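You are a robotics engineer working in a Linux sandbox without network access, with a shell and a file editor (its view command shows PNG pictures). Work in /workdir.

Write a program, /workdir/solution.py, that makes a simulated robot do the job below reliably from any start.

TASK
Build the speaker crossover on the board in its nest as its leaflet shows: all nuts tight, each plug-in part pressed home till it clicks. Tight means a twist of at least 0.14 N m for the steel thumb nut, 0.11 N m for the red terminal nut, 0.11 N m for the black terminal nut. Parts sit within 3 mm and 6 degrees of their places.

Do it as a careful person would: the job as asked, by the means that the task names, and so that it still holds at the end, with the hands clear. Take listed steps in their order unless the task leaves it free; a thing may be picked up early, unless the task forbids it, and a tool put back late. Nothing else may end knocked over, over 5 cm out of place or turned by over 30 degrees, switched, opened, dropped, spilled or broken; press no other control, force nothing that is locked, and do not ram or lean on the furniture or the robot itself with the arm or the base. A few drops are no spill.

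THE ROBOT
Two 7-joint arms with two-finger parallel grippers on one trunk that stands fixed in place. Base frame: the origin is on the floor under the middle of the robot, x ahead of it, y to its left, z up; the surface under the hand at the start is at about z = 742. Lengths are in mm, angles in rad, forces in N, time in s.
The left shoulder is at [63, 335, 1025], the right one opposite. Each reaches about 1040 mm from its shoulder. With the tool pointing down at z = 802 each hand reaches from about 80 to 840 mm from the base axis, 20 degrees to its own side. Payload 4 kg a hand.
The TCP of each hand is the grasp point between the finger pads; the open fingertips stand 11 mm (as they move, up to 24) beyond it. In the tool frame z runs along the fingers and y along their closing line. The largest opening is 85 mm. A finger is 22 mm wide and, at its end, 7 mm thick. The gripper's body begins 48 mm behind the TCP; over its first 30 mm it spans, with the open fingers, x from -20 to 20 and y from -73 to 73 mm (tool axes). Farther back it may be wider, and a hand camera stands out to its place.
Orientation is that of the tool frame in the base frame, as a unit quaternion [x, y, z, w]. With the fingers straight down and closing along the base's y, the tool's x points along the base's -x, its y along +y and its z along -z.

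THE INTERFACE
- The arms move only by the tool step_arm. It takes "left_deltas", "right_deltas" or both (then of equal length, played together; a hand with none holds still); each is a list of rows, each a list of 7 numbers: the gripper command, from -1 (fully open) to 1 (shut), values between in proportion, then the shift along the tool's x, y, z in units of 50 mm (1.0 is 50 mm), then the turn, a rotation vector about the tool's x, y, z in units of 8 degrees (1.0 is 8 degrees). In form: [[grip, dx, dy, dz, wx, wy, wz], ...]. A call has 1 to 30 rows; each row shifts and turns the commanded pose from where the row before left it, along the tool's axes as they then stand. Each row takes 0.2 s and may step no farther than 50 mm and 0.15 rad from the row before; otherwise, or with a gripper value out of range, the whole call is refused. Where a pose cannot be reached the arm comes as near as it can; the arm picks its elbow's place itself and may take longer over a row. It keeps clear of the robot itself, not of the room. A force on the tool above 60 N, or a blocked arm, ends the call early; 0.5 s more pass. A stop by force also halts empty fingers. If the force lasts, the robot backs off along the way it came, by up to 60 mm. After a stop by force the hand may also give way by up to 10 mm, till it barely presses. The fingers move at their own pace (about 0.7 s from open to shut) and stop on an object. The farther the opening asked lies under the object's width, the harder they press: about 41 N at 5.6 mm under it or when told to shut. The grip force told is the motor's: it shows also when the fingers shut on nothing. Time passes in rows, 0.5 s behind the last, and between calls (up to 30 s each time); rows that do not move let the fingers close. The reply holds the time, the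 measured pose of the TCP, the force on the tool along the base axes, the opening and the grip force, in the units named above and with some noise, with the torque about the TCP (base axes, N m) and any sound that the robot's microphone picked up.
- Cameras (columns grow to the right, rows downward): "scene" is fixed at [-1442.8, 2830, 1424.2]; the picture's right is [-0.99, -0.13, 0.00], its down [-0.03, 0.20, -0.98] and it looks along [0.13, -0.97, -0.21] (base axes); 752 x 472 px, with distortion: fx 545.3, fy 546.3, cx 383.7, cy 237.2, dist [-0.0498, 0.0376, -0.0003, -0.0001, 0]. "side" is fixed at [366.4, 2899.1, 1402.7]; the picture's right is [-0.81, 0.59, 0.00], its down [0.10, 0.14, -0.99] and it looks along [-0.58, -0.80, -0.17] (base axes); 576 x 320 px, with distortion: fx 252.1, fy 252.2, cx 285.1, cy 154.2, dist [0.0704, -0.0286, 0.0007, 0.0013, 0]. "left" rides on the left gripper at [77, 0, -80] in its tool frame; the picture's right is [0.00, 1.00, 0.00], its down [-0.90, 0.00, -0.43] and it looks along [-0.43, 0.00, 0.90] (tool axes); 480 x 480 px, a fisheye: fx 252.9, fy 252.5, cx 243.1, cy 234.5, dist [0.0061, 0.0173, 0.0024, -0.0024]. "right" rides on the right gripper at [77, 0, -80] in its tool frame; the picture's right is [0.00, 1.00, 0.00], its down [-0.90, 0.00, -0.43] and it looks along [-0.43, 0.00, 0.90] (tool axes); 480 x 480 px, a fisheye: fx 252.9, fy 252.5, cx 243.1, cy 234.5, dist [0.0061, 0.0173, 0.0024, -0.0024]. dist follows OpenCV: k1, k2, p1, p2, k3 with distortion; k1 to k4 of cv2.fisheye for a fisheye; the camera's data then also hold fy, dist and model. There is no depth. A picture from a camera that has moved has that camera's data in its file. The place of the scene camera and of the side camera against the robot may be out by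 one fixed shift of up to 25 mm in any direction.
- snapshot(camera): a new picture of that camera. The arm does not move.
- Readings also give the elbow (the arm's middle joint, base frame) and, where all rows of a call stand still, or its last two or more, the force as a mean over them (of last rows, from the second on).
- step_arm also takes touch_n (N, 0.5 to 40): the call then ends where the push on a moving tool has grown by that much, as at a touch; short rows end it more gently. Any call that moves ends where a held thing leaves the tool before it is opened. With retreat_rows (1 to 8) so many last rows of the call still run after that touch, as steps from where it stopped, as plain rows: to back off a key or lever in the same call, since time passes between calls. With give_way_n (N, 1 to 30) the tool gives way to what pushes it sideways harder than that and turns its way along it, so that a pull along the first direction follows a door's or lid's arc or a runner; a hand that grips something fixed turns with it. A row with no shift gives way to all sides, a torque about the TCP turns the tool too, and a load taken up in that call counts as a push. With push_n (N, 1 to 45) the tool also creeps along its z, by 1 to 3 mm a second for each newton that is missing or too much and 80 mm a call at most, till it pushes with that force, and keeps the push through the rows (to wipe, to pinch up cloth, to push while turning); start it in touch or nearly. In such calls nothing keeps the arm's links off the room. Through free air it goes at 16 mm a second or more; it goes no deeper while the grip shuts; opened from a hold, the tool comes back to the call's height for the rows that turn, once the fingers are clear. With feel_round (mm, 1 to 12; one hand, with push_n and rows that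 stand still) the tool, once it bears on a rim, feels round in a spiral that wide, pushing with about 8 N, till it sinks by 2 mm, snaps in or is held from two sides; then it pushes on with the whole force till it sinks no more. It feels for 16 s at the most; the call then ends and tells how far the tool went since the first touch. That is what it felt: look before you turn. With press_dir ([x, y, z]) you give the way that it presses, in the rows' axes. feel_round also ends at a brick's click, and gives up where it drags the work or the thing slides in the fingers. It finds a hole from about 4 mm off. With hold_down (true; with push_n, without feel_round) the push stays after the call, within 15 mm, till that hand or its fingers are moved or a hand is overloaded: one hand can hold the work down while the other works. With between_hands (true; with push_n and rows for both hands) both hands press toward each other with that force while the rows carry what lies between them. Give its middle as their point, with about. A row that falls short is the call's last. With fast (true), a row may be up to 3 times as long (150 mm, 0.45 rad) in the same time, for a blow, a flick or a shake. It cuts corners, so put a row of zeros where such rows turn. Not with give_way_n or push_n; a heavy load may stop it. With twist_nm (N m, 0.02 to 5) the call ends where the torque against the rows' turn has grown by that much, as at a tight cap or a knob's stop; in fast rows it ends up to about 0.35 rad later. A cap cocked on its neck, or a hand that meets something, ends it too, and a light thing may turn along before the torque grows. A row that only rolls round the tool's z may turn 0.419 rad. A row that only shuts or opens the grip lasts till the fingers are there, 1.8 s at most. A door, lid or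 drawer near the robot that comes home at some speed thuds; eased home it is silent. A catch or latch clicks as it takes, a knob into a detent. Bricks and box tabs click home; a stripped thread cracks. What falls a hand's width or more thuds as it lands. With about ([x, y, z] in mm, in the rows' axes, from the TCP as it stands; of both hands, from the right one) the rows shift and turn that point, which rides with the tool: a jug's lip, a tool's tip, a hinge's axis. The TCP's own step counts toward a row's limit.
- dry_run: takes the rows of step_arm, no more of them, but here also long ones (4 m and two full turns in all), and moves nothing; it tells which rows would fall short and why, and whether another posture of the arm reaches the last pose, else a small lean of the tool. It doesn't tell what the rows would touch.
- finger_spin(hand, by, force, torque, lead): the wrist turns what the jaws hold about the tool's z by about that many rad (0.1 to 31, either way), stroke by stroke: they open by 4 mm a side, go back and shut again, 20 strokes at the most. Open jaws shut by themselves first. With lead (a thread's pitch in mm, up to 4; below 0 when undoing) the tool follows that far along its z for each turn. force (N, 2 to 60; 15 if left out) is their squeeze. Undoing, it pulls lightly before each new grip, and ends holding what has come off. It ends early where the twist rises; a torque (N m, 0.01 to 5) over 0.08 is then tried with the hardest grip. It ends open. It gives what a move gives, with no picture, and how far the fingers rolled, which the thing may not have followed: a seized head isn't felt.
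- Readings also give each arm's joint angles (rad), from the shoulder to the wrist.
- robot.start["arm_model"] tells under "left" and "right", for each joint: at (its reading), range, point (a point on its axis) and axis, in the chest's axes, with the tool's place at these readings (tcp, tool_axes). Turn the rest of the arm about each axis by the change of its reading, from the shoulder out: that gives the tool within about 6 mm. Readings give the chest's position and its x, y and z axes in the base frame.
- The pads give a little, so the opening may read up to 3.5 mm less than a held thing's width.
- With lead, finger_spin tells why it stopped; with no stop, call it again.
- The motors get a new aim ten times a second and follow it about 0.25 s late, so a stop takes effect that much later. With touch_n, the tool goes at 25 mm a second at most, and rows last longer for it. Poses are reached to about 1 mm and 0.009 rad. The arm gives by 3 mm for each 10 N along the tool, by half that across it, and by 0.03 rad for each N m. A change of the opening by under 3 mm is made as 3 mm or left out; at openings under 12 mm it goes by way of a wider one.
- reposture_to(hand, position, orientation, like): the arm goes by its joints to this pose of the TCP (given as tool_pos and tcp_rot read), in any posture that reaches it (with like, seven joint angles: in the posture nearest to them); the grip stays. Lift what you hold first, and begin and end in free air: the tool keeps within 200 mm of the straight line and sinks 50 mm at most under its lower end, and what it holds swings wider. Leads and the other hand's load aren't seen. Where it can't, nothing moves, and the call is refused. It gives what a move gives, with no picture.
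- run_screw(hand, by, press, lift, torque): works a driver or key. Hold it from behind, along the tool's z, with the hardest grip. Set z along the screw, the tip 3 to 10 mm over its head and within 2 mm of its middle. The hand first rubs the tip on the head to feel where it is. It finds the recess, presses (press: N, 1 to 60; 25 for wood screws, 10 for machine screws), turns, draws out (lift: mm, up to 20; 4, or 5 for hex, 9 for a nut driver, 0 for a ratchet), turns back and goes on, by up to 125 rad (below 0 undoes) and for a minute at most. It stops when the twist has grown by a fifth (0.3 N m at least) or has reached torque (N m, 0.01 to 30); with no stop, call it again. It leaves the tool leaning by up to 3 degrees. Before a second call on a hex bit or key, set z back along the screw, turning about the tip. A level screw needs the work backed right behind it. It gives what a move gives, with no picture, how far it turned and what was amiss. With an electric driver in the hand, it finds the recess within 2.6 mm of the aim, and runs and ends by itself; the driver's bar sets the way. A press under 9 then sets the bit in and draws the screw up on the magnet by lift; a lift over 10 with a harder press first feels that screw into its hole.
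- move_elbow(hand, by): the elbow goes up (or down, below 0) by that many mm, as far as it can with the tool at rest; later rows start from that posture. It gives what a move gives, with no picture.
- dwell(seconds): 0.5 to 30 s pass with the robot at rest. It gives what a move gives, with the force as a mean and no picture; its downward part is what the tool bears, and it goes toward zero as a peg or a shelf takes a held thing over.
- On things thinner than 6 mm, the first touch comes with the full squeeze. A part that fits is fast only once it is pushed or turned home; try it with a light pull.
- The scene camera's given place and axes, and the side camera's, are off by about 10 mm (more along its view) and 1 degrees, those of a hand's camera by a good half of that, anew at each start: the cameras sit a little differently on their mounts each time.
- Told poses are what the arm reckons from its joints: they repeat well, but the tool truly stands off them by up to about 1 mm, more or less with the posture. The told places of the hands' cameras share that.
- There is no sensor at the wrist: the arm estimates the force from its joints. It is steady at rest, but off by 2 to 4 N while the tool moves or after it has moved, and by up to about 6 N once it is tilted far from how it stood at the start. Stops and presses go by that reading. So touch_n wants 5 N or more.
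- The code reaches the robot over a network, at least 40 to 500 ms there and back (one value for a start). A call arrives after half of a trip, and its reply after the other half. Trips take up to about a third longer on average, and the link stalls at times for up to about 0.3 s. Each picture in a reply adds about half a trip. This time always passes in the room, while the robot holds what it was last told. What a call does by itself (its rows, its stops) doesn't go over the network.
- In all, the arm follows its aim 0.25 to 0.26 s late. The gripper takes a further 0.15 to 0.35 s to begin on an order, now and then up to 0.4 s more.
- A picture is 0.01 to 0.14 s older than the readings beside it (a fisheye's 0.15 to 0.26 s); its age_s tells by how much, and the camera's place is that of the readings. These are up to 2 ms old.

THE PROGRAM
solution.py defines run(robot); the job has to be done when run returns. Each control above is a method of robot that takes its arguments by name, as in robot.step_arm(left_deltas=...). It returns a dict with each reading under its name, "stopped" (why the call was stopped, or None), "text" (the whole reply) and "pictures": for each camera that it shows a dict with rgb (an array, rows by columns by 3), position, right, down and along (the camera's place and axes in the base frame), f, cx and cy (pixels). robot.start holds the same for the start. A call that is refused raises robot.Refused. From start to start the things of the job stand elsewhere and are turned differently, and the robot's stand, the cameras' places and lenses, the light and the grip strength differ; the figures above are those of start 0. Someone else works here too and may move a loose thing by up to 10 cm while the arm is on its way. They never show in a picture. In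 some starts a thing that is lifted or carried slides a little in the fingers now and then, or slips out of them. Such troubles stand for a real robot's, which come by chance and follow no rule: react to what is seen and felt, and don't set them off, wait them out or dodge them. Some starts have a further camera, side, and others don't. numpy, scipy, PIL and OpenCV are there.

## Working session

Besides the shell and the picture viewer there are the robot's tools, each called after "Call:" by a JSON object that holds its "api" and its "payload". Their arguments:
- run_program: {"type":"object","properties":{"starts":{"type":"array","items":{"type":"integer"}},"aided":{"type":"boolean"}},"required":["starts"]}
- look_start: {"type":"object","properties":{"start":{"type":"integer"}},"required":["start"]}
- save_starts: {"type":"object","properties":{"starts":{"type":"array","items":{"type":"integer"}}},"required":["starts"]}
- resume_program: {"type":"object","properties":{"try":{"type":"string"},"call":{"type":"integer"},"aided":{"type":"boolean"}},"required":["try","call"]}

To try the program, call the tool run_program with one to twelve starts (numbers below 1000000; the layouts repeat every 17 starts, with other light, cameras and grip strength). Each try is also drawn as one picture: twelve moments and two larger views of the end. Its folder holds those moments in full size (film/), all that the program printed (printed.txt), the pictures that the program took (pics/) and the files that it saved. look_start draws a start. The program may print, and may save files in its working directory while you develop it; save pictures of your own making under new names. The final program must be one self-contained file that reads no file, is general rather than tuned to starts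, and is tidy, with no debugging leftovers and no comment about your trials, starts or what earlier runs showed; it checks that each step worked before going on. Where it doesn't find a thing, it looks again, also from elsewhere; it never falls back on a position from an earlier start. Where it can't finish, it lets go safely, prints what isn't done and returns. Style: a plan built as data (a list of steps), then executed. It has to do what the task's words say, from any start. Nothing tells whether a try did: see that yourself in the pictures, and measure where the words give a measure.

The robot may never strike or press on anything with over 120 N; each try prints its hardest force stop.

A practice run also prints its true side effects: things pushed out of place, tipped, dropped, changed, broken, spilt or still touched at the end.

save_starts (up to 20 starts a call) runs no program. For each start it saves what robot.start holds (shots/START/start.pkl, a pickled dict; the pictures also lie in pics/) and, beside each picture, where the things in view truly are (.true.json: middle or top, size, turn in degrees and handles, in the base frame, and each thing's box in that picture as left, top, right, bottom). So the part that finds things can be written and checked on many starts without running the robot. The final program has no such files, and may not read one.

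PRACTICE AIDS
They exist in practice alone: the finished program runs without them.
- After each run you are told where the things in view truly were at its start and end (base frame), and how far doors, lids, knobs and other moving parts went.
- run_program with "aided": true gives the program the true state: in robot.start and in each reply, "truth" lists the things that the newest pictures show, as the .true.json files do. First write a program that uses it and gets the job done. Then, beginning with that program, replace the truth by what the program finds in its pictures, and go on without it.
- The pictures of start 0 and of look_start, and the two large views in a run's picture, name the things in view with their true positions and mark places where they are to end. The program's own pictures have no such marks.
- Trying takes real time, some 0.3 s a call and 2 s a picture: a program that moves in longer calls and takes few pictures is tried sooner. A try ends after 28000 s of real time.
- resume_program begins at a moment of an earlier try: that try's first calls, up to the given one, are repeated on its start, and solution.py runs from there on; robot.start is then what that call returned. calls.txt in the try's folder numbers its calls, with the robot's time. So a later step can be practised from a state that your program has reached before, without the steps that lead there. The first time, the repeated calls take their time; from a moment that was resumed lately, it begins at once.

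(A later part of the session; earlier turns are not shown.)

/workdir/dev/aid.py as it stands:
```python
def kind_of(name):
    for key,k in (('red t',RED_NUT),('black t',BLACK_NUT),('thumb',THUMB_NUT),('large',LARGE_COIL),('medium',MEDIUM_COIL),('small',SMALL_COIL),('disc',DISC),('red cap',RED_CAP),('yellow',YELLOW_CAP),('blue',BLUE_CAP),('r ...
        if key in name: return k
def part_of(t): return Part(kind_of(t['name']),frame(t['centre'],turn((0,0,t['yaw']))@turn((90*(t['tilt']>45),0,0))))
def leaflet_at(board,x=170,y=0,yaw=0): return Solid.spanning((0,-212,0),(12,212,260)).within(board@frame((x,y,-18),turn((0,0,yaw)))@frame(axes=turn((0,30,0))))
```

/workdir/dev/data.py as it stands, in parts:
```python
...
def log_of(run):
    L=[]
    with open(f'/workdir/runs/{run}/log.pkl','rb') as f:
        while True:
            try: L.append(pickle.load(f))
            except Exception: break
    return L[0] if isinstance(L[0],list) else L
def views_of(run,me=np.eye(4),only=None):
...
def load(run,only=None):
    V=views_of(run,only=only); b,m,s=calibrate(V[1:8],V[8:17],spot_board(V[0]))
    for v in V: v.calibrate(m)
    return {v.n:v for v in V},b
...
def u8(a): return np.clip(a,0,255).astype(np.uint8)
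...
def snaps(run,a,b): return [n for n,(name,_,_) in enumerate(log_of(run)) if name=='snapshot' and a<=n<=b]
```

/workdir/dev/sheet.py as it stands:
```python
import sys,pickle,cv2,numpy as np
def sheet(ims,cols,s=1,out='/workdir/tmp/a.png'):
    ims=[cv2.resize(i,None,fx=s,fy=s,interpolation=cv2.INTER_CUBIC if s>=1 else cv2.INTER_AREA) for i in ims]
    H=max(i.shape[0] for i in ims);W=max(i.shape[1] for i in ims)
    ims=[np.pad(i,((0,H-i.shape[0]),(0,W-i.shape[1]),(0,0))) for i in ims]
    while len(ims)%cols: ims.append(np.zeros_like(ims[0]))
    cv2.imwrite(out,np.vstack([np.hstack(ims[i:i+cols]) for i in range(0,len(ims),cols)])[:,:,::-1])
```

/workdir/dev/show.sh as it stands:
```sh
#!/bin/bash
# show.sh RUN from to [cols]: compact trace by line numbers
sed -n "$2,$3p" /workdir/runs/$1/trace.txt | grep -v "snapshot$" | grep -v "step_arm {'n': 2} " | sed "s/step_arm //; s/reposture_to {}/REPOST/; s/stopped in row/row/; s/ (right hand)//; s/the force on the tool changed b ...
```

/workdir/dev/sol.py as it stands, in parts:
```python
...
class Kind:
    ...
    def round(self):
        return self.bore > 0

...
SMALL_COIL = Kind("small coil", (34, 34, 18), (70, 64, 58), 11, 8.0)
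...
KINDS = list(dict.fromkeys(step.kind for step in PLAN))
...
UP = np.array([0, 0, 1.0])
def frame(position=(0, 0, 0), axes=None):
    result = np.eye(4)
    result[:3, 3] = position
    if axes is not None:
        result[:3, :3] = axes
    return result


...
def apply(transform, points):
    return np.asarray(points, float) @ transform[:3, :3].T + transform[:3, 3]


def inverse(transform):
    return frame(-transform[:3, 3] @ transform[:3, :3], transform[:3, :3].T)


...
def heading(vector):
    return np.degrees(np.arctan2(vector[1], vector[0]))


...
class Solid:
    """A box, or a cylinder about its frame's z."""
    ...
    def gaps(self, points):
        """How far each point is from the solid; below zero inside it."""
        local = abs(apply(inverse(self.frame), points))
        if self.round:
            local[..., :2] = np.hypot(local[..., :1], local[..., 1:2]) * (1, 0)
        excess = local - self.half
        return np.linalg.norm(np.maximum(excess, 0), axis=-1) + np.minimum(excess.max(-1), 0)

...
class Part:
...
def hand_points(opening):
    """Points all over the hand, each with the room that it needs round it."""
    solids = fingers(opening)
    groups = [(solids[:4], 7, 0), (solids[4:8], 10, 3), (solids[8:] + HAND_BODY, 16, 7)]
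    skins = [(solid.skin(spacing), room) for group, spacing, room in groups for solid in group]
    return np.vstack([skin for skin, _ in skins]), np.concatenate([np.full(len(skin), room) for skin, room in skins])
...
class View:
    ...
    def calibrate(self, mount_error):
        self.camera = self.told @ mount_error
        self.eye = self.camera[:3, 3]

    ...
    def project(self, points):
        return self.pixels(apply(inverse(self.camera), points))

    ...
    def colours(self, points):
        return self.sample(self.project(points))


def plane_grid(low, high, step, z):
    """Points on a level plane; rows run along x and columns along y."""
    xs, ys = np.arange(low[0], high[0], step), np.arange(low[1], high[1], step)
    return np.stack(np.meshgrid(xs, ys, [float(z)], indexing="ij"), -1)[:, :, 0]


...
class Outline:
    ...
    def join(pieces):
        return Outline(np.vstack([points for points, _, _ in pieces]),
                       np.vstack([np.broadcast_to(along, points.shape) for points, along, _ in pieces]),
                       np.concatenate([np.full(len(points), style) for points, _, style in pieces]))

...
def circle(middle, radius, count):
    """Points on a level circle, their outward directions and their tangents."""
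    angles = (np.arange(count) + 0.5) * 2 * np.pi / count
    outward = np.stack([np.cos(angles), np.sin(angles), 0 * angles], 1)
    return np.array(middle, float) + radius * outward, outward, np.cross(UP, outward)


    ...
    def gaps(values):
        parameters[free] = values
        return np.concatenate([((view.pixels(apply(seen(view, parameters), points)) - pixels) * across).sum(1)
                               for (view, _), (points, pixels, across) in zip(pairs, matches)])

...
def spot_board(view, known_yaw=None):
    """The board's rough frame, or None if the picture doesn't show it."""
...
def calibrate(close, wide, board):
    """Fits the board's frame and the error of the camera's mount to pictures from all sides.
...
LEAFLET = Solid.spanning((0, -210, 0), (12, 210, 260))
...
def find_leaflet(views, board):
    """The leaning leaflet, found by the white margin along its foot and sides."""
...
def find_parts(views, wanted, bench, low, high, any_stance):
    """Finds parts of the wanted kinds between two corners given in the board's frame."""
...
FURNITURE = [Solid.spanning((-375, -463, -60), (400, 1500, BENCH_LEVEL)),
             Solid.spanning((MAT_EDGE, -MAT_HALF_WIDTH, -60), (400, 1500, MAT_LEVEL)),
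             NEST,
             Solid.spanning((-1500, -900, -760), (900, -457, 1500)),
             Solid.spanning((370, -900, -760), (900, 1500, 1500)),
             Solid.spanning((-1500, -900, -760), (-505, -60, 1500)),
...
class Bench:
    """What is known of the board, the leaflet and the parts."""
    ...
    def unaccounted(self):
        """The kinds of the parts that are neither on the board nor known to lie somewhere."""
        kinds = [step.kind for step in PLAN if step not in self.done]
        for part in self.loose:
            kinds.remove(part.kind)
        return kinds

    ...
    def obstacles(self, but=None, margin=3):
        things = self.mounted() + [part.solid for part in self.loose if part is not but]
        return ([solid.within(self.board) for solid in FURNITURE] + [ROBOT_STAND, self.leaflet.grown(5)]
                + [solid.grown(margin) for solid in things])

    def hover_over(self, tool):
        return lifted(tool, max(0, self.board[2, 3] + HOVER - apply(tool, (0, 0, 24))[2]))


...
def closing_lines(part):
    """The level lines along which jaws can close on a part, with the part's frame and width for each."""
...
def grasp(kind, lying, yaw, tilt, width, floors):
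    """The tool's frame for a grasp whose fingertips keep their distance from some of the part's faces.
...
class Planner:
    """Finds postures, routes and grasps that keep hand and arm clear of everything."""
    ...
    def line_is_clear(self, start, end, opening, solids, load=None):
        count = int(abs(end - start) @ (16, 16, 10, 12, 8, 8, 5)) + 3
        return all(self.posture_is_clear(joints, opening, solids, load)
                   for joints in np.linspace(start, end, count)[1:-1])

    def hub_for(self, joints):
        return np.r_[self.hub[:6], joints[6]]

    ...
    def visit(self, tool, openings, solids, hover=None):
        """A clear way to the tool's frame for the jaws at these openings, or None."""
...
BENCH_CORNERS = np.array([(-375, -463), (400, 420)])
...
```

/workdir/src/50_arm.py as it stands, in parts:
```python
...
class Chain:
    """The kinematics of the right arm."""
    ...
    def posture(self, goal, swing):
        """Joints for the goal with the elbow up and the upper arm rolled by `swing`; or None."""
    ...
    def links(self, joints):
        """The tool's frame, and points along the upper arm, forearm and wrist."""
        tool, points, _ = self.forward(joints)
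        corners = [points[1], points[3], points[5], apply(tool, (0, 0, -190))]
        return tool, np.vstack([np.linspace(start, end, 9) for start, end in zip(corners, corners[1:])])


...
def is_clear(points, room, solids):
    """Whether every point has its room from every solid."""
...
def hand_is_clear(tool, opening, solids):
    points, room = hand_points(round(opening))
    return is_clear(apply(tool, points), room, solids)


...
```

```bash
cd /workdir; cat > tmp/st.py <<'E'
import re,glob,sys,numpy as np
np.set_printoptions(precision=2,suppress=True,linewidth=170)
S={}
for f in sorted(glob.glob(f'runs/{sys.argv[1]}_*/trace.txt')):
    step=None
    for l in open(f):
        if l.startswith('   STEP'): step=' '.join(l.split()[2:])
        w=l.split()
        if l.startswith('   hold'): S.setdefault(('hold',step),[]).append([float(x) for x in w[1:5]])
        if l.startswith('   mounted'):
            v=[float(x) for x in re.findall(r'-?\d+\.?\d*',l.split('ERR')[0])]; S.setdefault(('mounted',step),[]).append([*v[:3],*v[6:8]])
        if l.startswith('   set on'):
            v=[float(x) for x in re.findall(r'-?\d+\.?\d*',l)]; S.setdefault(('set on',step),[]).append(v[:3])
for k in sorted(S,key=lambda k:k[0]):
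    a=np.array([x for x in S[k] if len(x)==len(S[k][0])]); print(k[0],k[1][:14].ljust(14),len(a),'min',a.min(0),'med',np.median(a,0),'max',a.max(0))
E
python3 tmp/st.py 012
```

```text
hold black terminal 13 min [-0.9  -0.38 -1.37  0.61] med [-0.03 -0.09  0.74  0.75] max [0.28 0.13 3.66 0.85]
hold red terminal n 11 min [-0.83 -0.28  0.63  0.65] med [ 0.34 -0.02  2.03  0.82] max [0.85 0.46 2.75 0.95]
hold large coil     11 min [-1.3  -0.14 -2.75  0.71] med [-0.1   0.1  -1.91  0.76] max [ 0.7   0.24 -1.13  0.91]
hold medium coil    11 min [-1.26 -0.14 -3.03  0.74] med [-0.64  0.07 -2.56  0.76] max [ 0.31  0.24 -1.99  0.85]
hold small coil     10 min [-1.43 -0.08 -3.45  0.68] med [-0.17  0.08 -2.71  0.74] max [ 1.27  0.22 -1.92  0.86]
hold clamp disc     30 min [-1.05 -0.22 -0.8   0.62] med [0.01 0.06 1.37 0.85] max [0.85 0.35 3.04 0.95]
hold steel thumb nu 31 min [-1.09 -0.15 -2.76  0.58] med [0.02 0.24 0.64 0.68] max [1.57 0.55 2.97 0.88]
hold blue capacitor 20 min [-0.43 -0.15  0.75  0.76] med [-0.03  0.11  1.84  0.87] max [1.22 0.31 3.78 1.  ]
hold yellow capacit 10 min [-0.35 -0.17 -1.27  0.7 ] med [0.48 0.15 2.   0.83] max [1.15 0.3  2.98 0.97]
hold red capacitor  10 min [-0.55 -0.12  0.59  0.81] med [0.31 0.23 1.83 0.9 ] max [0.88 0.5  2.55 0.97]
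hold orange HIGH pl 9 min [-0.46 -0.06  0.17  0.67] med [0.07 0.   0.84 0.72] max [0.93 0.09 3.18 1.  ]
hold green LOW plug 8 min [-0.15 -0.43 -0.23  0.8 ] med [0.47 0.05 1.79 0.91] max [0.91 0.25 3.84 1.  ]
hold pink fuse      8 min [-0.39 -0.    1.46  0.75] med [0.11 0.   2.16 0.95] max [1.2  0.17 2.92 1.  ]
hold white resistor 17 min [-1.72 -0.09 -5.64  0.5 ] med [-0.06  0.    1.    0.85] max [0.58 0.11 3.76 1.  ]
mounted black terminal 12 min [-0.66 -0.11 -1.85  0.34  0.49] med [-0.58  0.34 -1.37  0.85  0.66] max [-0.38  0.56  0.36  0.92  4.56]
mounted red terminal n 11 min [-0.75  0.12 -1.53  0.81  0.88] med [-0.49  0.28 -1.24  0.88  1.29] max [-0.26  0.39 -0.62  0.97  1.52]
mounted large coil     11 min [-0.49 -0.43 -1.71  0.74  0.44] med [ 0.01 -0.08 -1.19  0.87  0.84] max [ 0.88  0.2  -0.82  0.95  1.37]
mounted medium coil    11 min [-0.73 -0.18 -2.3   0.82  0.36] med [ 0.04  0.07 -1.24  0.89  0.94] max [ 0.66  0.25 -0.52  0.95  1.23]
mounted small coil     10 min [-0.7  -0.19 -2.06  0.75  0.48] med [ 0.26  0.06 -1.33  0.89  0.9 ] max [ 0.76  0.31 -0.45  0.93  1.21]
mounted clamp disc     30 min [-1.08 -0.29 -0.97  0.83  1.17] med [ 0.02  0.45 -0.04  0.91  1.98] max [0.91 0.87 0.6  0.97 2.66]
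mounted steel thumb nu 30 min [-0.59 -0.25 -1.64  0.69  0.44] med [-0.35  0.34 -0.95  0.79  1.31] max [ 0.08  0.57 -0.24  0.85  2.48]
mounted blue capacitor 20 min [-0.55 -0.13 -0.39  0.67  0.84] med [0.06 0.   0.12 0.97 2.45] max [0.28 0.24 0.67 1.   3.02]
mounted yellow capacit 10 min [-0.64 -0.24 -0.51  0.88  0.96] med [0.12 0.01 0.23 0.97 2.33] max [0.43 0.13 0.7  1.   2.66]
mounted red capacitor  10 min [-0.52 -0.09 -0.35  0.65  1.61] med [-0.08  0.09  0.69  0.95  2.29] max [0.16 0.64 1.5  1.   2.76]
mounted orange HIGH pl 16 min [-0.7  -0.38 -0.34  0.82  1.25] med [-0.38  0.01  0.57  0.93  1.38] max [0.19 0.32 2.06 1.   2.41]
mounted green LOW plug 10 min [-0.78 -0.18 -0.62  0.89  1.38] med [ 0.04 -0.05  1.16  0.95  2.1 ] max [0.47 0.19 2.52 1.   2.51]
mounted pink fuse      8 min [-0.54 -0.32 -0.57  0.68  1.22] med [-0.35  0.04  0.86  0.8   1.51] max [0.16 0.41 1.46 0.91 2.15]
mounted white resistor 16 min [-0.44 -0.26 -0.    0.74  0.47] med [ 0.05 -0.05  0.62  0.83  1.04] max [0.18 0.28 1.39 0.92 1.47]
set on black terminal 13 min [ -0.15  -0.56 -11.09] med [ 0.19  0.15 -6.  ] max [ 3.92 11.26 -0.57]
set on red terminal n 11 min [-0.74 -0.42 -6.24] med [ 0.11  0.06 -5.91] max [ 0.6   0.46 -5.65]
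set on large coil     11 min [-0.38 -0.25 -2.15] med [0.32 0.04 0.3 ] max [0.65 0.81 0.53]
set on medium coil    11 min [-0.26 -0.45 -0.15] med [ 0.5  -0.01  0.22] max [1.08 0.25 0.56]
set on small coil     10 min [ 0.13 -0.31 -0.52] med [0.26 0.34 0.16] max [0.92 0.79 1.31]
set on clamp disc     30 min [-0.58 -0.53 -0.48] med [0.38 0.11 0.07] max [1.31 0.66 0.49]
set on steel thumb nu 31 min [-1.41 -0.87 -8.23] med [-0.02  0.25 -5.92] max [ 0.61  0.97 -5.21]
set on blue capacitor 20 min [-0.85 -0.72 -2.96] med [-0.04  0.15 -1.1 ] max [ 0.59  0.69 -0.52]
set on yellow capacit 10 min [-0.6  -0.7  -1.47] med [-0.06 -0.01 -1.15] max [ 0.14  0.56 -0.63]
set on red capacitor  10 min [-0.47 -0.69 -1.59] med [-0.01  0.1  -1.2 ] max [ 0.3   0.37 -0.91]
set on orange HIGH pl 9 min [-0.3  -0.51 -1.63] med [-0.18 -0.18 -1.04] max [ 0.37  0.18 -0.01]
set on green LOW plug 8 min [-0.94 -0.79 -1.62] med [-0.07 -0.35 -1.27] max [0.29 0.6  0.21]
set on pink fuse      8 min [-0.66 -0.68 -1.6 ] med [-0.14 -0.26 -1.29] max [ 0.17  0.59 -0.93]
set on white resistor 16 min [-1.24 -0.63 -2.8 ] med [-0.14 -0.1  -1.27] max [ 2.65  2.31 -0.71]
```

```bash
cd /workdir; dev/show.sh 012_start524 180 278 170 | grep -v "REPOST\|{n: 1}"; cat tmp/dbg.py; for s in 525 526 527 528 529 532; do grep -A12 -B1 "slipped" runs/012_start$s/trace.txt | grep -E "left the tool|found" | sed 's/.*too=//; s/con=.*//' | cut -c1-150; done
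```

```text
   local [ 0.56 -0.22  0.01  0.    0.   -0.06] 0.95 146
   mounted [-0.49  0.22 -1.36 -0.29 -0.93 -0.01] 0.81 1.29 ERR [ 1.6  0.6 -1.1]
   STEP 2 large coil
#133 t560.3 {n: 3} [506.9,-323.1,864.5] F[0.8,-0.1,1.7] wid=30.4 gri=0.1  
   move <large coil [ 377.7 -343.1  753.1] top=[0. 0. 1.] x=0 [1.4  0.58 0.85 0.62]> 56 [ 0.65  0.4   0.9   2.21 -0.48  0.73  0.59] None
   see <large coil [ 377.7 -343.3  753.2] top=[0. 0. 1.] x=-8 []> 0.73 [ 0.02 -0.25  0.11  0.    0.   -8.43] ERR [0.7 0.7 0.2]
#138 t571.6 {n: 3} [377.3,-343.2,814.1] F[0.5,-1.4,2.1] wid=72.1 gri=0.0  
#139 t573.8 {n: 8,touch_n: 12} [377.9,-344.7,780.2] F[-2.9,-2.0,12.0] wid=73.1 gri=4.9  
   lost
#140 t575.6 {n: 6} [378.6,-344.4,860.9] F[-0.1,-0.6,1.5] wid=72.1 gri=0.0  
   found <large coil [ 410.  -381.5  753.2] top=[0. 0. 1.] x=-2 [1.51 0.7  0.81 0.18]> ERR [1.  0.5 0.2]
   move <large coil [ 410.  -381.5  753.2] top=[0. 0. 1.] x=-2 [1.51 0.7  0.81 0.18]> 56 [ 0.2   0.39  0.45  2.09 -0.26  0.71  0.39] None
   see <large coil [ 410.2 -381.5  753.2] top=[0. 0. 1.] x=-9 []> 0.88 [ 0.22 -0.01 -0.01  0.    0.   -7.88] ERR [1.2 0.5 0.2]
#153 t601.2 {n: 3} [409.8,-381.9,813.4] F[0.7,0.0,0.9] wid=72.1 gri=0.0  
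#154 t603.4 {n: 8,touch_n: 12} [411.0,-380.9,776.9] F[-0.3,-1.0,1.2] wid=72.1 gri=0.0  
   see <large coil [ 410.3 -381.9  753.2] top=[0. 0. 1.] x=-17 []> 0.84 [ 0.11 -0.36 -0.01  0.    0.   -7.5 ] ERR [1.3 0.1 0.2]
#157 t606.0 {n: 4,touch_n: 8} [410.4,-382.4,768.9] F[-0.8,-0.6,1.2] wid=72.1 gri=0.0  
#159 t609.9 {n: 7} [411.5,-382.6,864.9] F[0.2,-1.5,-2.1] wid=56.0 gri=50.6  
   hold -1.3 0.1 -2.7 0.8 ERR [ 1.1  0.  -0. ]
   local [ 0.49 -0.2   0.16  0.    0.    0.08] 1.0 56
#164 t616.0 {n: 4,touch_n: 10} [617.5,-349.8,843.0] F[0.5,0.0,-1.6] wid=56.0 gri=50.7  
#165 t617.0 {n: 2,touch_n: 10} [618.2,-349.9,840.0] F[0.8,-0.4,-1.8] wid=56.0 gri=50.1  
#166 t618.0 {n: 2,touch_n: 10} [616.7,-350.1,837.5] F[0.0,-0.1,-2.1] wid=56.0 gri=50.2  
   lined up [ -0.54   0.34 -48.12  -0.12   0.23  -0.03]
#167 t621.5 {n: 15,touch_n: 8} [617.1,-349.8,792.9] F[-0.6,-0.3,-1.7] wid=56.0 gri=49.8  
#168 t623.5 {n: 7,touch_n: 6} [617.7,-350.0,789.2] F[-0.2,-1.1,3.4] wid=56.0 gri=50.0  
#169 t624.7 {n: 3,touch_n: 6} [618.0,-349.8,789.2] F[2.1,-2.9,6.3] wid=56.0 gri=50.6  
#170 t625.9 {n: 3,touch_n: 6} [618.0,-349.8,789.2] F[1.8,-2.0,11.6] wid=56.0 gri=50.3  
   set on [ 0.57  0.04  0.18 -0.    0.11 -0.15]
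#172 t629.4 {n: 5} [616.3,-349.4,814.3] F[-0.1,-0.6,0.3] wid=65.1 gri=0.1  
   local [0.28 0.12 0.27 0.   0.   0.14] 0.82 95
   mounted [-0.29 -0.43 -0.92  0.01  0.18 -0.  ] 0.74 0.63 ERR [ 0.6  0.7 -0.4]
   STEP 3 medium coil
#176 t632.6 {n: 3} [617.7,-350.5,863.9] F[-0.3,-1.6,1.2] wid=65.1 gri=0.0  
   move <medium coil [ 588.  -206.3  753.2] top=[0. 0. 1.] x=2 [1.36 0.54 0.84 0.47]> 44 [ 0.23  0.72  0.    1.42 -0.    1.01 -0.2 ] None
   see <medium coil [ 587.9 -206.2  753.2] top=[0. 0. 1.] x=8 []> 0.72 [-0.04  0.04 -0.    0.    0.    6.8 ] ERR [0.9 0.8 0.2]
#181 t637.5 {n: 3} [588.2,-206.5,816.8] F[1.1,-0.8,0.3] wid=59.8 gri=0.0  
#182 t639.7 {n: 8,touch_n: 12} [588.6,-205.9,779.2] F[0.2,-1.3,0.4] wid=59.8 gri=0.0  
   see <medium coil [ 588.1 -206.4  753.2] top=[0. 0. 1.] x=12 []> 0.8 [ 0.1  -0.18 -0.01  0.    0.    3.94] ERR [1.1 0.6 0.2]
#185 t642.3 {n: 4,touch_n: 8} [587.9,-206.5,772.1] F[0.1,-0.3,0.8] wid=59.8 gri=0.1  
#187 t646.1 {n: 7} [587.9,-206.3,864.0] F[0.6,-0.8,0.3] wid=43.8 gri=50.4  
   hold -1.26 0.09 -3.03 0.74 ERR [1.  0.7 0.1]
   local [ 0.44 -0.18  0.19  0.    0.    0.02] 0.9 87
#192 t651.7 {n: 4,touch_n: 10} [616.8,-434.8,841.2] F[1.0,-0.4,0.1] wid=43.8 gri=50.0  
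#193 t652.9 {n: 3,touch_n: 10} [617.3,-434.7,836.2] F[1.0,-1.0,-0.4] wid=43.8 gri=50.0  
#194 t653.7 {n: 1,touch_n: 10} [617.0,-434.6,834.2] F[0.9,-0.7,-0.8] wid=43.8 gri=49.8  
   lined up [ -0.18  -0.15 -43.59   0.     0.     0.48]
#195 t657.1 {n: 14,touch_n: 8} [617.1,-434.9,795.0] F[0.6,-0.6,0.3] wid=43.8 gri=49.7  
#196 t659.3 {n: 8,touch_n: 6} [617.7,-434.9,790.2] F[-0.3,-0.8,4.2] wid=43.8 gri=50.6  
#197 t660.8 {n: 3,touch_n: 6} [617.7,-434.8,790.2] F[0.3,-0.6,2.2] wid=43.8 gri=50.0 row 3: TOUCH 
   set on [ 0.52  0.05  0.41 -0.    0.11 -0.21]
#199 t663.2 {n: 4} [618.0,-435.1,819.2] F[0.3,-1.2,0.4] wid=53.5 gri=0.0  
   local [ 0.3  -0.29  0.21  0.    0.    0.15] 0.86 143
   mounted [-0.19 -0.02 -1.39 -0.39  0.19 -0.  ] 0.82 0.94 ERR [ 0.1  0.2 -0.9]
   STEP 4 small coil
#202 t665.8 {n: 4} [617.5,-434.8,865.4] F[0.3,-0.7,1.1] wid=53.5 gri=0.0  
   TROUBLE the small coil is out of reach
   TROUBLE the small coil is out of reach
import sys;sys.path.insert(0,'/workdir/dev')
from data import *
D=pickle.load(open('tmp/cal11.pkl','rb')); r=510
b,m=D[r]; bench=Bench(b); st,bench.leaflet,F=pickle.load(open(f'tmp/found{r}.pkl','rb')); bench.loose=[Part([k for k in KINDS if k.name==n][0],fr) for n,fr in F]
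pl=Planner(Chain(st),bench); part=[p for p in bench.loose if p.kind is FUSE][0]; print(len(hand_points(30)[0]))
bench.loose=[p for p in bench.loose if p.kind in (FUSE,RESISTOR)]; print(bench.loose)
solids=bench.obstacles(part)
for tilt in (0,15,-15,28,-28,40,-38,52):
  for line,lying,width in closing_lines(part):
    tool=grasp(part.kind,lying,heading(line)-90,tilt,width,[(2.5,-UP)])
    bad=[i for i,s in enumerate(solids) if not hand_is_clear(tool,width+9,[s])]
    hv=bench.hover_over(tool); J=[pl.chain.posture(hv,s) for s in (0,.45,-.45,.9,-.9)]
    if not bad: print(tilt,round(heading(line)),[None if j is None else (j.round(2)[[0,3,5,6]].tolist(),[i for i,s in enumerate(solids) if not is_clear(pl.chain.links(j)[1],62,[s])]) for j in J],bool(pl.visit(tool,(width+9,width),solids)))
    else: print(tilt,round(heading(line)),bad)
[453.8, -740.5, 836.7] 
   found <orange HIGH plug [ 442.7 -721.8  748.1] top=[-0.34 -0.94 -0.02] x=-20 [1.6  0.68 0.94 0.52]>
[358.5, -694.5, 864.6] 
   found <black terminal nut [ 258.8 -707.7  749.7] top=[0. 0. 1.] x=4 [1.07 0.36 0.74 0.59]> ERR [-0.2 -0.7 -0.3]
[512.2, -174.1, 863.8] 
   found <blue capacitor [ 474.3 -245.7  752.9] top=[0. 0. 1.] x=166 [1.46 0.72 0.76 0.54]> ERR [ 0.3  0.3 -0.1]
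[410.2, -731.4, 890.7] 
[347.4, -731.1, 864.5] 
   found <red terminal nut [ 370.8 -737.1  750.1] top=[0.92 0.38 0.  ] x=112 [1.38 0.42 0.96 0.24]> ERR [ 0.8 -0.1  0.1]
[716.5, -482.3, 864.5] 
   found <small coil [ 717.4 -481.7  751.1] top=[0. 0. 1.] x=-0 [1.51 0.64 0.92 0.89]> ERR [0.4 0.3 0.1]
[413.2, -649.5, 865.3] 
   found <small coil [ 414.7 -638.   749.2] top=[0. 0. 1.] x=-0 [1.33 0.57 0.76 0.26]> ERR [ 0.7 -1.   0.2]
[403.2, -642.2, 854.0] 
   found <red capacitor [ 261.9 -586.5  755.1] top=[0. 0. 1.] x=78 [1.51 0.68 0.92 1.19]> ERR [ 0.9 -1.5  0.1]
[321.3, -682.7, 865.0] 
   found <orange HIGH plug [ 329.6 -691.1  750.2] top=[1.   0.05 0.  ] x=3 [1.61 0.7  0.96 0.98]>
[440.5, -648.9, 863.6] 
   found <orange HIGH plug [ 437.4 -651.1  751. ] top=[0. 0. 1.] x=168 [1.56 0.71 1.   1.57]>
```

```bash
cd /workdir; cat > tmp/l2.py <<'E'
import sys; sys.path.insert(0,'/workdir/dev')
from data import *
r='012_start524'; N=snaps(r,140,200); V=views_of(r,only=N); print(N)
ims=[u8(V[8].rgb),u8(V[-9].rgb)]
r='012_start527'; N=snaps(r,640,680); V=views_of(r,only=N); print(N)
ims+=[u8(v.rgb) for v in V if v.n in N[:2]]+[u8(V[16].rgb),u8(V[11].rgb)]
sheet(ims,3,1)
E
python3 tmp/l2.py
```

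```text
[145, 148, 152, 156, 163, 175, 180, 184, 191]
[644, 647, 651, 654, 657, 660, 663, 666, 669, 672, 675, 679]
```

View /workdir/tmp/a.png

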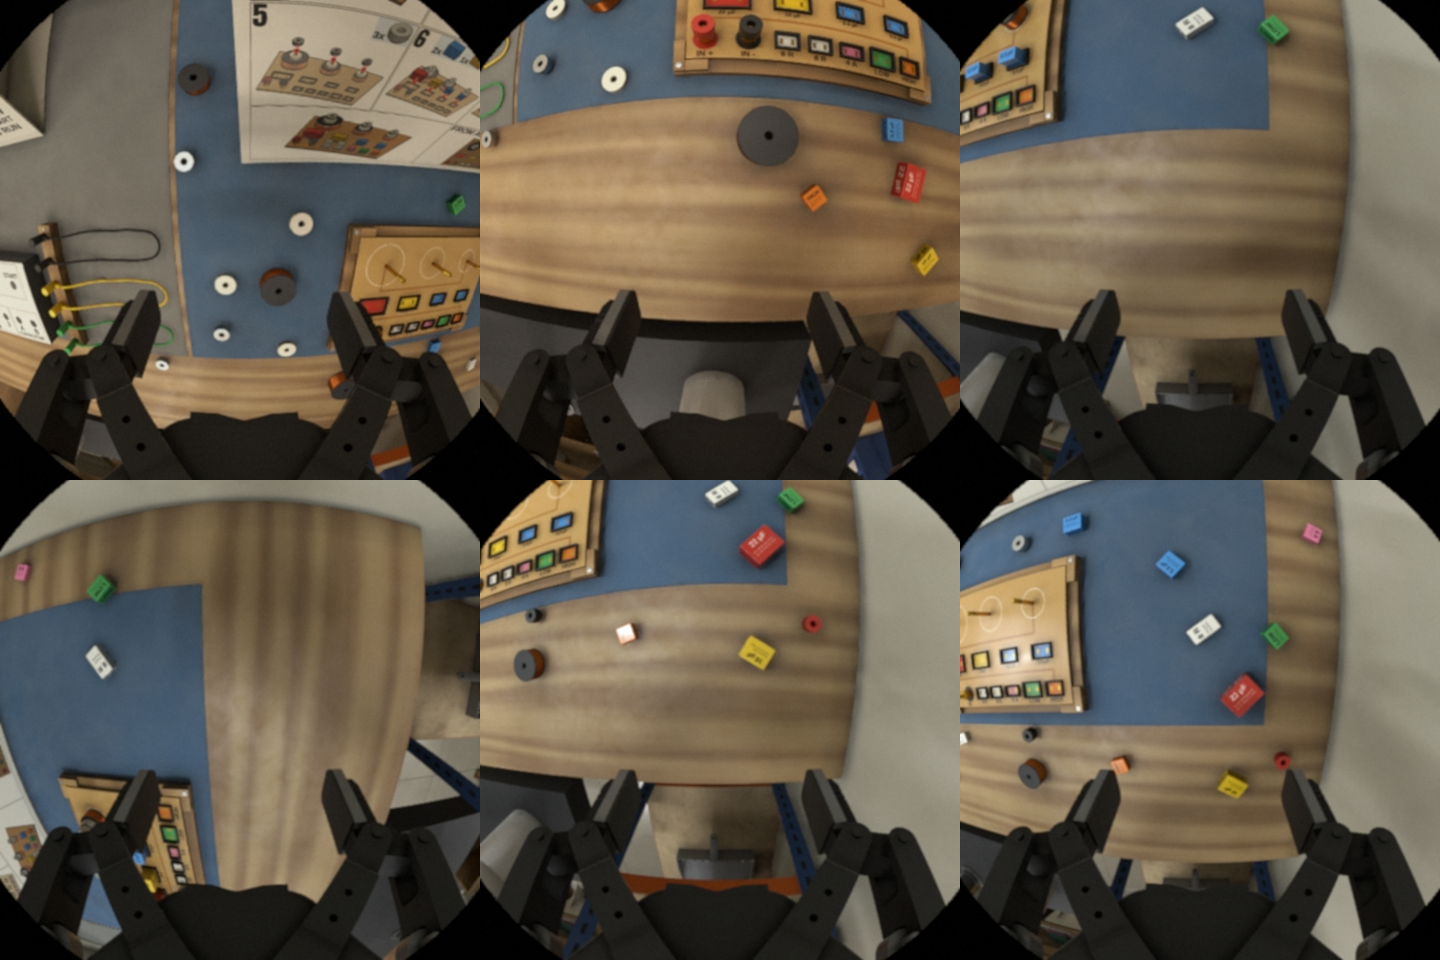

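```bash
cd /workdir; cat > tmp/lay.py <<'E'
import sys; sys.path.insert(0,'/workdir/dev')
from data import *
out={}
for run in [f'011_start{s}' for s in range(510,522)]+[f'012_start{s}' for s in range(522,527)]:
    V=views_of(run,only=[]); b,m,s=calibrate(V[1:8],V[8:17],spot_board(V[0]))
    bench=Bench(b); bench.leaflet=find_leaflet(V[8:17],b)
    F=find_parts(V[8:17],bench.unaccounted(),bench,*BENCH_CORNERS,any_stance=False)
    st={k:v for k,v in log_of(run)[0][2].items() if k!='pictures'}
    out[int(run[-3:])%17]=(st,b,m,bench.leaflet.frame,[(p.kind.name,p.frame) for p in F]); print(run,len(F),apply(inverse(b),bench.leaflet.frame[:3,3]),flush=True)
pickle.dump(out,open('dev/layouts.pkl','wb'))
E
time python3 tmp/lay.py; cat >> dev/data.py <<'E'
def layout(i):
    "(chain, bench) of layout i as surveyed"
    st,b,m,lf,F=pickle.load(open('/workdir/dev/layouts.pkl','rb'))[i]
    bench=Bench(b); bench.leaflet=Solid(lf,LEAFLET.half); bench.loose=[Part([k for k in KINDS if k.name==n][0],fr) for n,fr in F]
    return Chain(st),bench
E
cat > tmp/l3.py <<'E'
import sys; sys.path.insert(0,'/workdir/dev')
from data import *
im=np.full((800,1000,3),255,np.uint8); P=lambda p:(int(500-p[1]),int(400-p[0]))
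cv2.rectangle(im,P((-99,-144)),P((99,144)),(0,0,0)); cv2.rectangle(im,P((-375,-463)),P((380,480)),(0,0,0)); cv2.rectangle(im,P((-120,-367)),P((380,367)),(255,0,0))
for i in range(17):
    ch,bench=layout(i); ib=inverse(bench.board)
    a,b=apply(ib@bench.leaflet.frame,[(-6,-210,-130),(-6,210,-130)]); cv2.line(im,P(a),P(b),(200,200,200))
    cv2.circle(im,P(apply(ib,ch.shoulder)),3,(0,0,0))
    for p in bench.loose: cv2.circle(im,P(apply(ib,p.frame[:3,3])),5,(0,0,200) if p.kind.round else (0,150,0),-1)
cv2.imwrite('tmp/a.png',im)
E
python3 tmp/l3.py
```

```text
011_start510 20 [276.04 -81.1   91.58]
011_start511 20 [275.15 -16.33  91.58]
011_start512 20 [273.87 -19.23  91.58]
011_start513 20 [284.2  -16.    91.58]
011_start514 20 [282.53 -18.77  91.58]
011_start515 20 [ 256.2  -102.     91.58]
011_start516 20 [250.2    0.    91.58]
011_start517 20 [284.2  -20.    91.58]
011_start518 20 [281.87 -19.23  91.58]
011_start519 20 [282.2  -20.    91.58]
011_start520 20 [282.2  -20.    91.58]
011_start521 20 [278.15   3.23  91.58]
012_start522 20 [278.2  -50.    91.58]
012_start523 20 [284.2  -16.    91.58]
012_start524 20 [246.75  67.67  91.58]
012_start525 20 [284.2  -16.    91.58]
012_start526 20 [284.2  -22.    91.58]
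real	4m9.030s
user	4m25.679s
sys	0m2.438s
```

View /workdir/tmp/a.png

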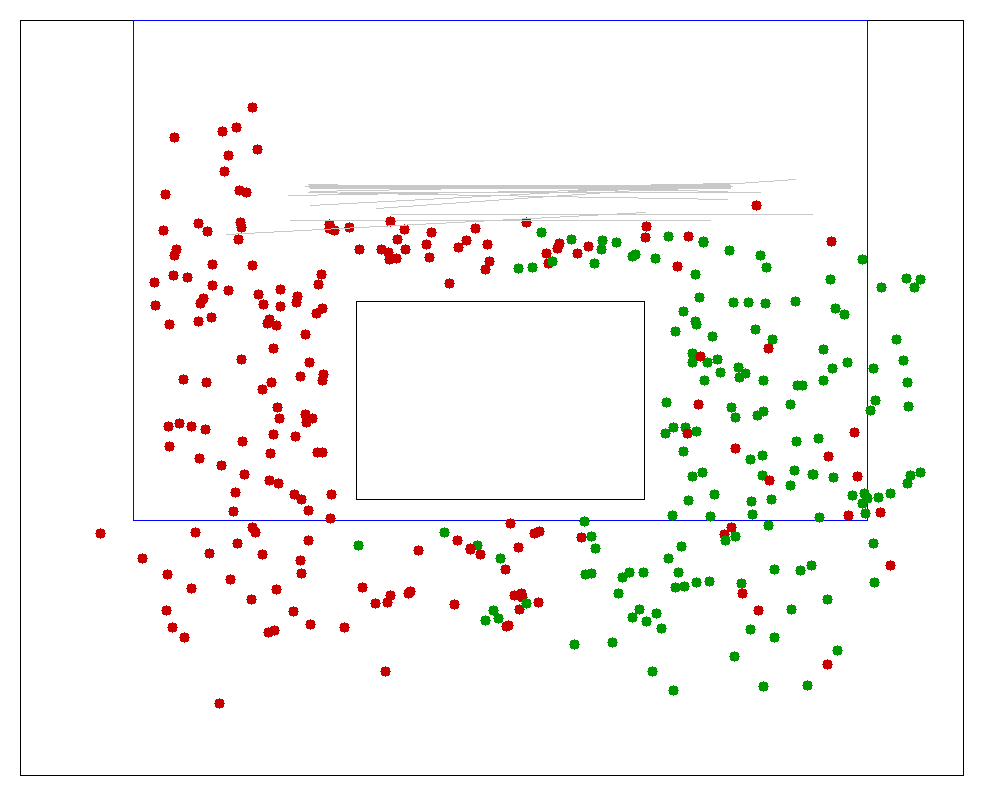

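```bash
cd /workdir; cat > tmp/dbg.py <<'E'
import sys;sys.path.insert(0,'/workdir/dev')
from data import *
ch,bench=layout(14); pl=Planner(ch,bench); part=[p for p in bench.loose if p.kind is SMALL_COIL][0]
print(apply(inverse(bench.board),part.frame[:3,3]),apply(inverse(bench.board)@bench.leaflet.frame,[(-6,210,-130),(-6,210,130)]))
solids=bench.obstacles(part); names='bench mat nest wall back rack t1 t2 t3 stand leaflet'.split()+['part']*40
for tilt in (15,-15,28,-28,40,-40,52):
  for line,lying,width in closing_lines(part)[::2]:
    tool=grasp(part.kind,lying,heading(line)-90,tilt,width,[(2.5,-UP)])
    bad=[names[i] for i,s in enumerate(solids) if not hand_is_clear(tool,width+9,[s])]
    hv=bench.hover_over(tool); J=[pl.chain.posture(hv,s) for s in (0,.45,-.45)]
    if all(j is None for j in J): continue
    print(tilt,round(heading(line)-90),bad,[None if j is None else ([names[i] for i,s in enumerate(solids) if not is_clear(pl.chain.links(j)[1],62,[s])],pl.line_is_clear(j,pl.hub_for(j),50,solids)) for j in J],bool(pl.visit(tool,(width+9,width),solids)))
E
python3 tmp/dbg.py
```

```text
[262.02 325.57  -9.  ] [[165.66 273.71 -18.  ]
 [295.48 280.52 207.17]]
28 -208 ['leaflet'] [([], False), ([], False), ([], False)] False
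28 -178 ['leaflet'] [([], False), ([], False), ([], False)] False
28 -148 ['leaflet'] [([], False), ([], False), ([], False)] False
28 -118 ['leaflet'] [([], False), ([], False), ([], False)] False
-28 2 ['leaflet'] [([], False), None, ([], False)] False
-28 32 ['leaflet'] [([], False), ([], False), ([], False)] False
-28 62 ['leaflet'] [([], False), ([], False), ([], False)] False
-28 -28 ['leaflet'] [([], False), ([], False), ([], False)] False
40 -208 ['leaflet'] [([], False), ([], False), ([], False)] False
40 -178 ['leaflet'] [None, None, ([], False)] False
40 -148 ['leaflet'] [([], False), ([], False), None] False
40 -118 ['leaflet'] [([], False), ([], False), ([], False)] False
-40 2 ['leaflet'] [None, None, ([], False)] False
-40 32 ['leaflet'] [([], False), ([], False), None] False
-40 62 ['leaflet'] [([], False), ([], False), ([], False)] False
-40 -28 ['leaflet'] [([], False), ([], False), ([], False)] False
52 -208 ['leaflet'] [([], False), ([], False), ([], False)] False
52 -178 ['leaflet'] [None, None, ([], False)] False
52 -148 ['leaflet'] [None, ([], False), None] False
52 -118 ['leaflet'] [([], False), ([], False), ([], False)] False
```

```bash
cd /workdir; cat > tmp/dbg.py <<'E'
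import sys;sys.path.insert(0,'/workdir/dev')
from data import *
ch,bench=layout(14); pl=Planner(ch,bench); part=[p for p in bench.loose if p.kind is SMALL_COIL][0]
solids=bench.obstacles(part); names='bench mat nest wall back rack t1 t2 t3 stand leaflet'.split()+['part']*40
P,room=hand_points(43)
for tilt in (20,28,40,52,62):
  for yaw in range(115,165,7):
    tool=grasp(part.kind,part.frame,yaw,tilt,34,[(2.5,-UP)])
    bad=[(names[i],round(float((s.gaps(apply(tool,P))-room).min()),1)) for i,s in enumerate(solids) if not hand_is_clear(tool,43,[s])]
    hv=bench.hover_over(tool); J=[pl.chain.posture(hv,s) for s in (0,.45,-.45)]
    if all(j is None for j in J): continue
    print(tilt,yaw,bad,'hov',round(float((solids[10].gaps(apply(hv,P))-room).min()),1),[None if j is None else ([names[i] for i,s in enumerate(solids) if not is_clear(pl.chain.links(j)[1],62,[s])],pl.line_is_clear(j,pl.hub_for(j),50,solids)) for j in J],bool(pl.visit(tool,(43,34),solids)))
E
python3 tmp/dbg.py
```

```text
20 164 [('leaflet', -17.6)] hov -8.2 [([], False), ([], False), ([], False)] False
28 150 [('leaflet', -14.8)] hov 1.6 [([], False), ([], False), ([], False)] False
28 157 [('leaflet', -15.5)] hov -0.9 [([], False), ([], False), ([], False)] False
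28 164 [('leaflet', -17.2)] hov -3.6 [([], False), ([], False), ([], False)] False
40 136 [] hov 12.3 [(['t3'], False), (['t3'], False), (['t3'], False)] False
40 143 [('leaflet', -7.2)] hov 9.8 [([], False), ([], False), ([], False)] False
40 150 [('leaflet', -14.0)] hov 7.1 [([], False), ([], False), ([], False)] False
40 157 [('leaflet', -15.6)] hov 4.1 [([], False), ([], False), ([], False)] False
40 164 [('leaflet', -17.2)] hov 0.5 [([], False), ([], False), ([], False)] False
52 136 [('t3', -3.5)] hov 13.1 [(['t3'], False), (['t3'], False), (['t3'], False)] False
52 143 [('leaflet', -0.5)] hov 10.5 [([], False), ([], False), ([], False)] False
52 150 [('leaflet', -8.3)] hov 8.6 [([], False), ([], False), ([], False)] False
52 157 [('leaflet', -15.5)] hov 7.6 [([], False), ([], False), ([], False)] False
52 164 [('leaflet', -15.4)] hov 4.2 [([], False), None, ([], False)] False
62 136 [('t1', -6.9), ('t3', -3.8)] hov 13.9 [(['t3'], False), (['t3'], False), (['t3'], False)] False
62 143 [('t1', -4.5)] hov 11.2 [([], False), ([], False), ([], False)] False
62 150 [('leaflet', -4.1), ('part', -0.5)] hov 9.1 [([], False), ([], False), ([], False)] False
62 157 [('leaflet', -12.1), ('part', -0.6)] hov 8.5 [([], False), ([], False), ([], False)] False
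62 164 [('leaflet', -15.9), ('part', -1.8)] hov 6.2 [([], False), ([], False), ([], False)] False
```

```bash
cd /workdir; cat > tmp/l4.py <<'E'
import sys; sys.path.insert(0,'/workdir/dev')
from data import *
LAY=pickle.load(open('dev/layouts.pkl','rb')); ims=[]
for run in [f'011_start{s}' for s in (510,511,513,515,516,519,521)]+[f'012_start{s}' for s in (522,523,524,525,526)]:
    st,b,m,lf,F=LAY[int(run[-3:])%17]; V=views_of(run,m,only=[])
    v=V[8]; im=u8(v.rgb).copy()
    for s in FURNITURE[6:]:
        lo,hi=s.frame[:3,3]-s.half,s.frame[:3,3]+s.half
        for p,q in (((lo[0],lo[1],-18),(400,lo[1],-18)),((lo[0],lo[1],-18),(lo[0],800,-18)),((lo[0],lo[1],-18),(lo[0],lo[1],hi[2])),((lo[0],lo[1],hi[2]),(lo[0],800,hi[2]))):
            cv2.polylines(im,[np.rint(v.project(apply(b,np.linspace(p,q,20)))).astype(np.int32)],False,(255,0,255),1)
    ims.append(im[:400,:300])
sheet(ims,6,0.85)
E
python3 tmp/l4.py
```

```text
(no output)
```

View /workdir/tmp/a.png

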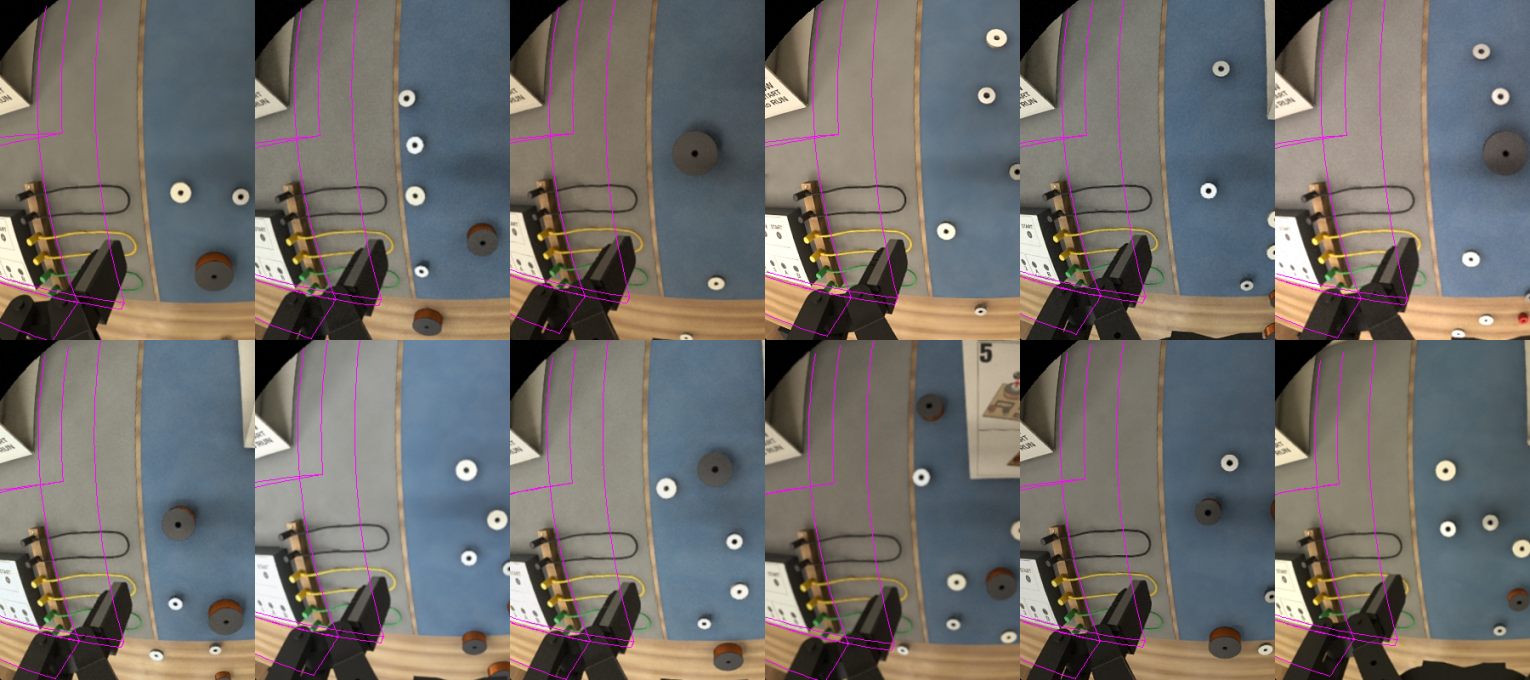

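```bash
cd /workdir; cat > tmp/l5.py <<'E'
import sys; sys.path.insert(0,'/workdir/dev')
from data import *
LAY=pickle.load(open('dev/layouts.pkl','rb')); ims=[]
for run,k in (('012_start523',8),('012_start523',13),('011_start515',8)):
    st,b,m,lf,F=LAY[int(run[-3:])%17]; v=views_of(run,m,only=[])[k]
    G=plane_grid((-200,300),(450,750),1.0,-18); im=u8(v.colours(apply(b,G)))[::-1,::-1].copy()
    for x in range(-200,450,50): cv2.line(im,(0,449-x),(450,449-x),(255,0,255) if x%100==0 else (120,0,120),1); cv2.putText(im,str(x),(410,446-x),0,.4,(255,255,0))
    for y in range(300,750,50): cv2.line(im,(749-y,0),(749-y,650),(255,0,255) if y%100==0 else (120,0,120),1); cv2.putText(im,str(y),(751-y,12),0,.4,(255,255,0))
    print(apply(inverse(b),v.eye)); ims.append(im)
sheet(ims,3,1)
E
python3 tmp/l5.py
```

```text
[168.03 258.63 273.42]
[-22.07 257.75 273.52]
[160.7  277.21 271.36]
```

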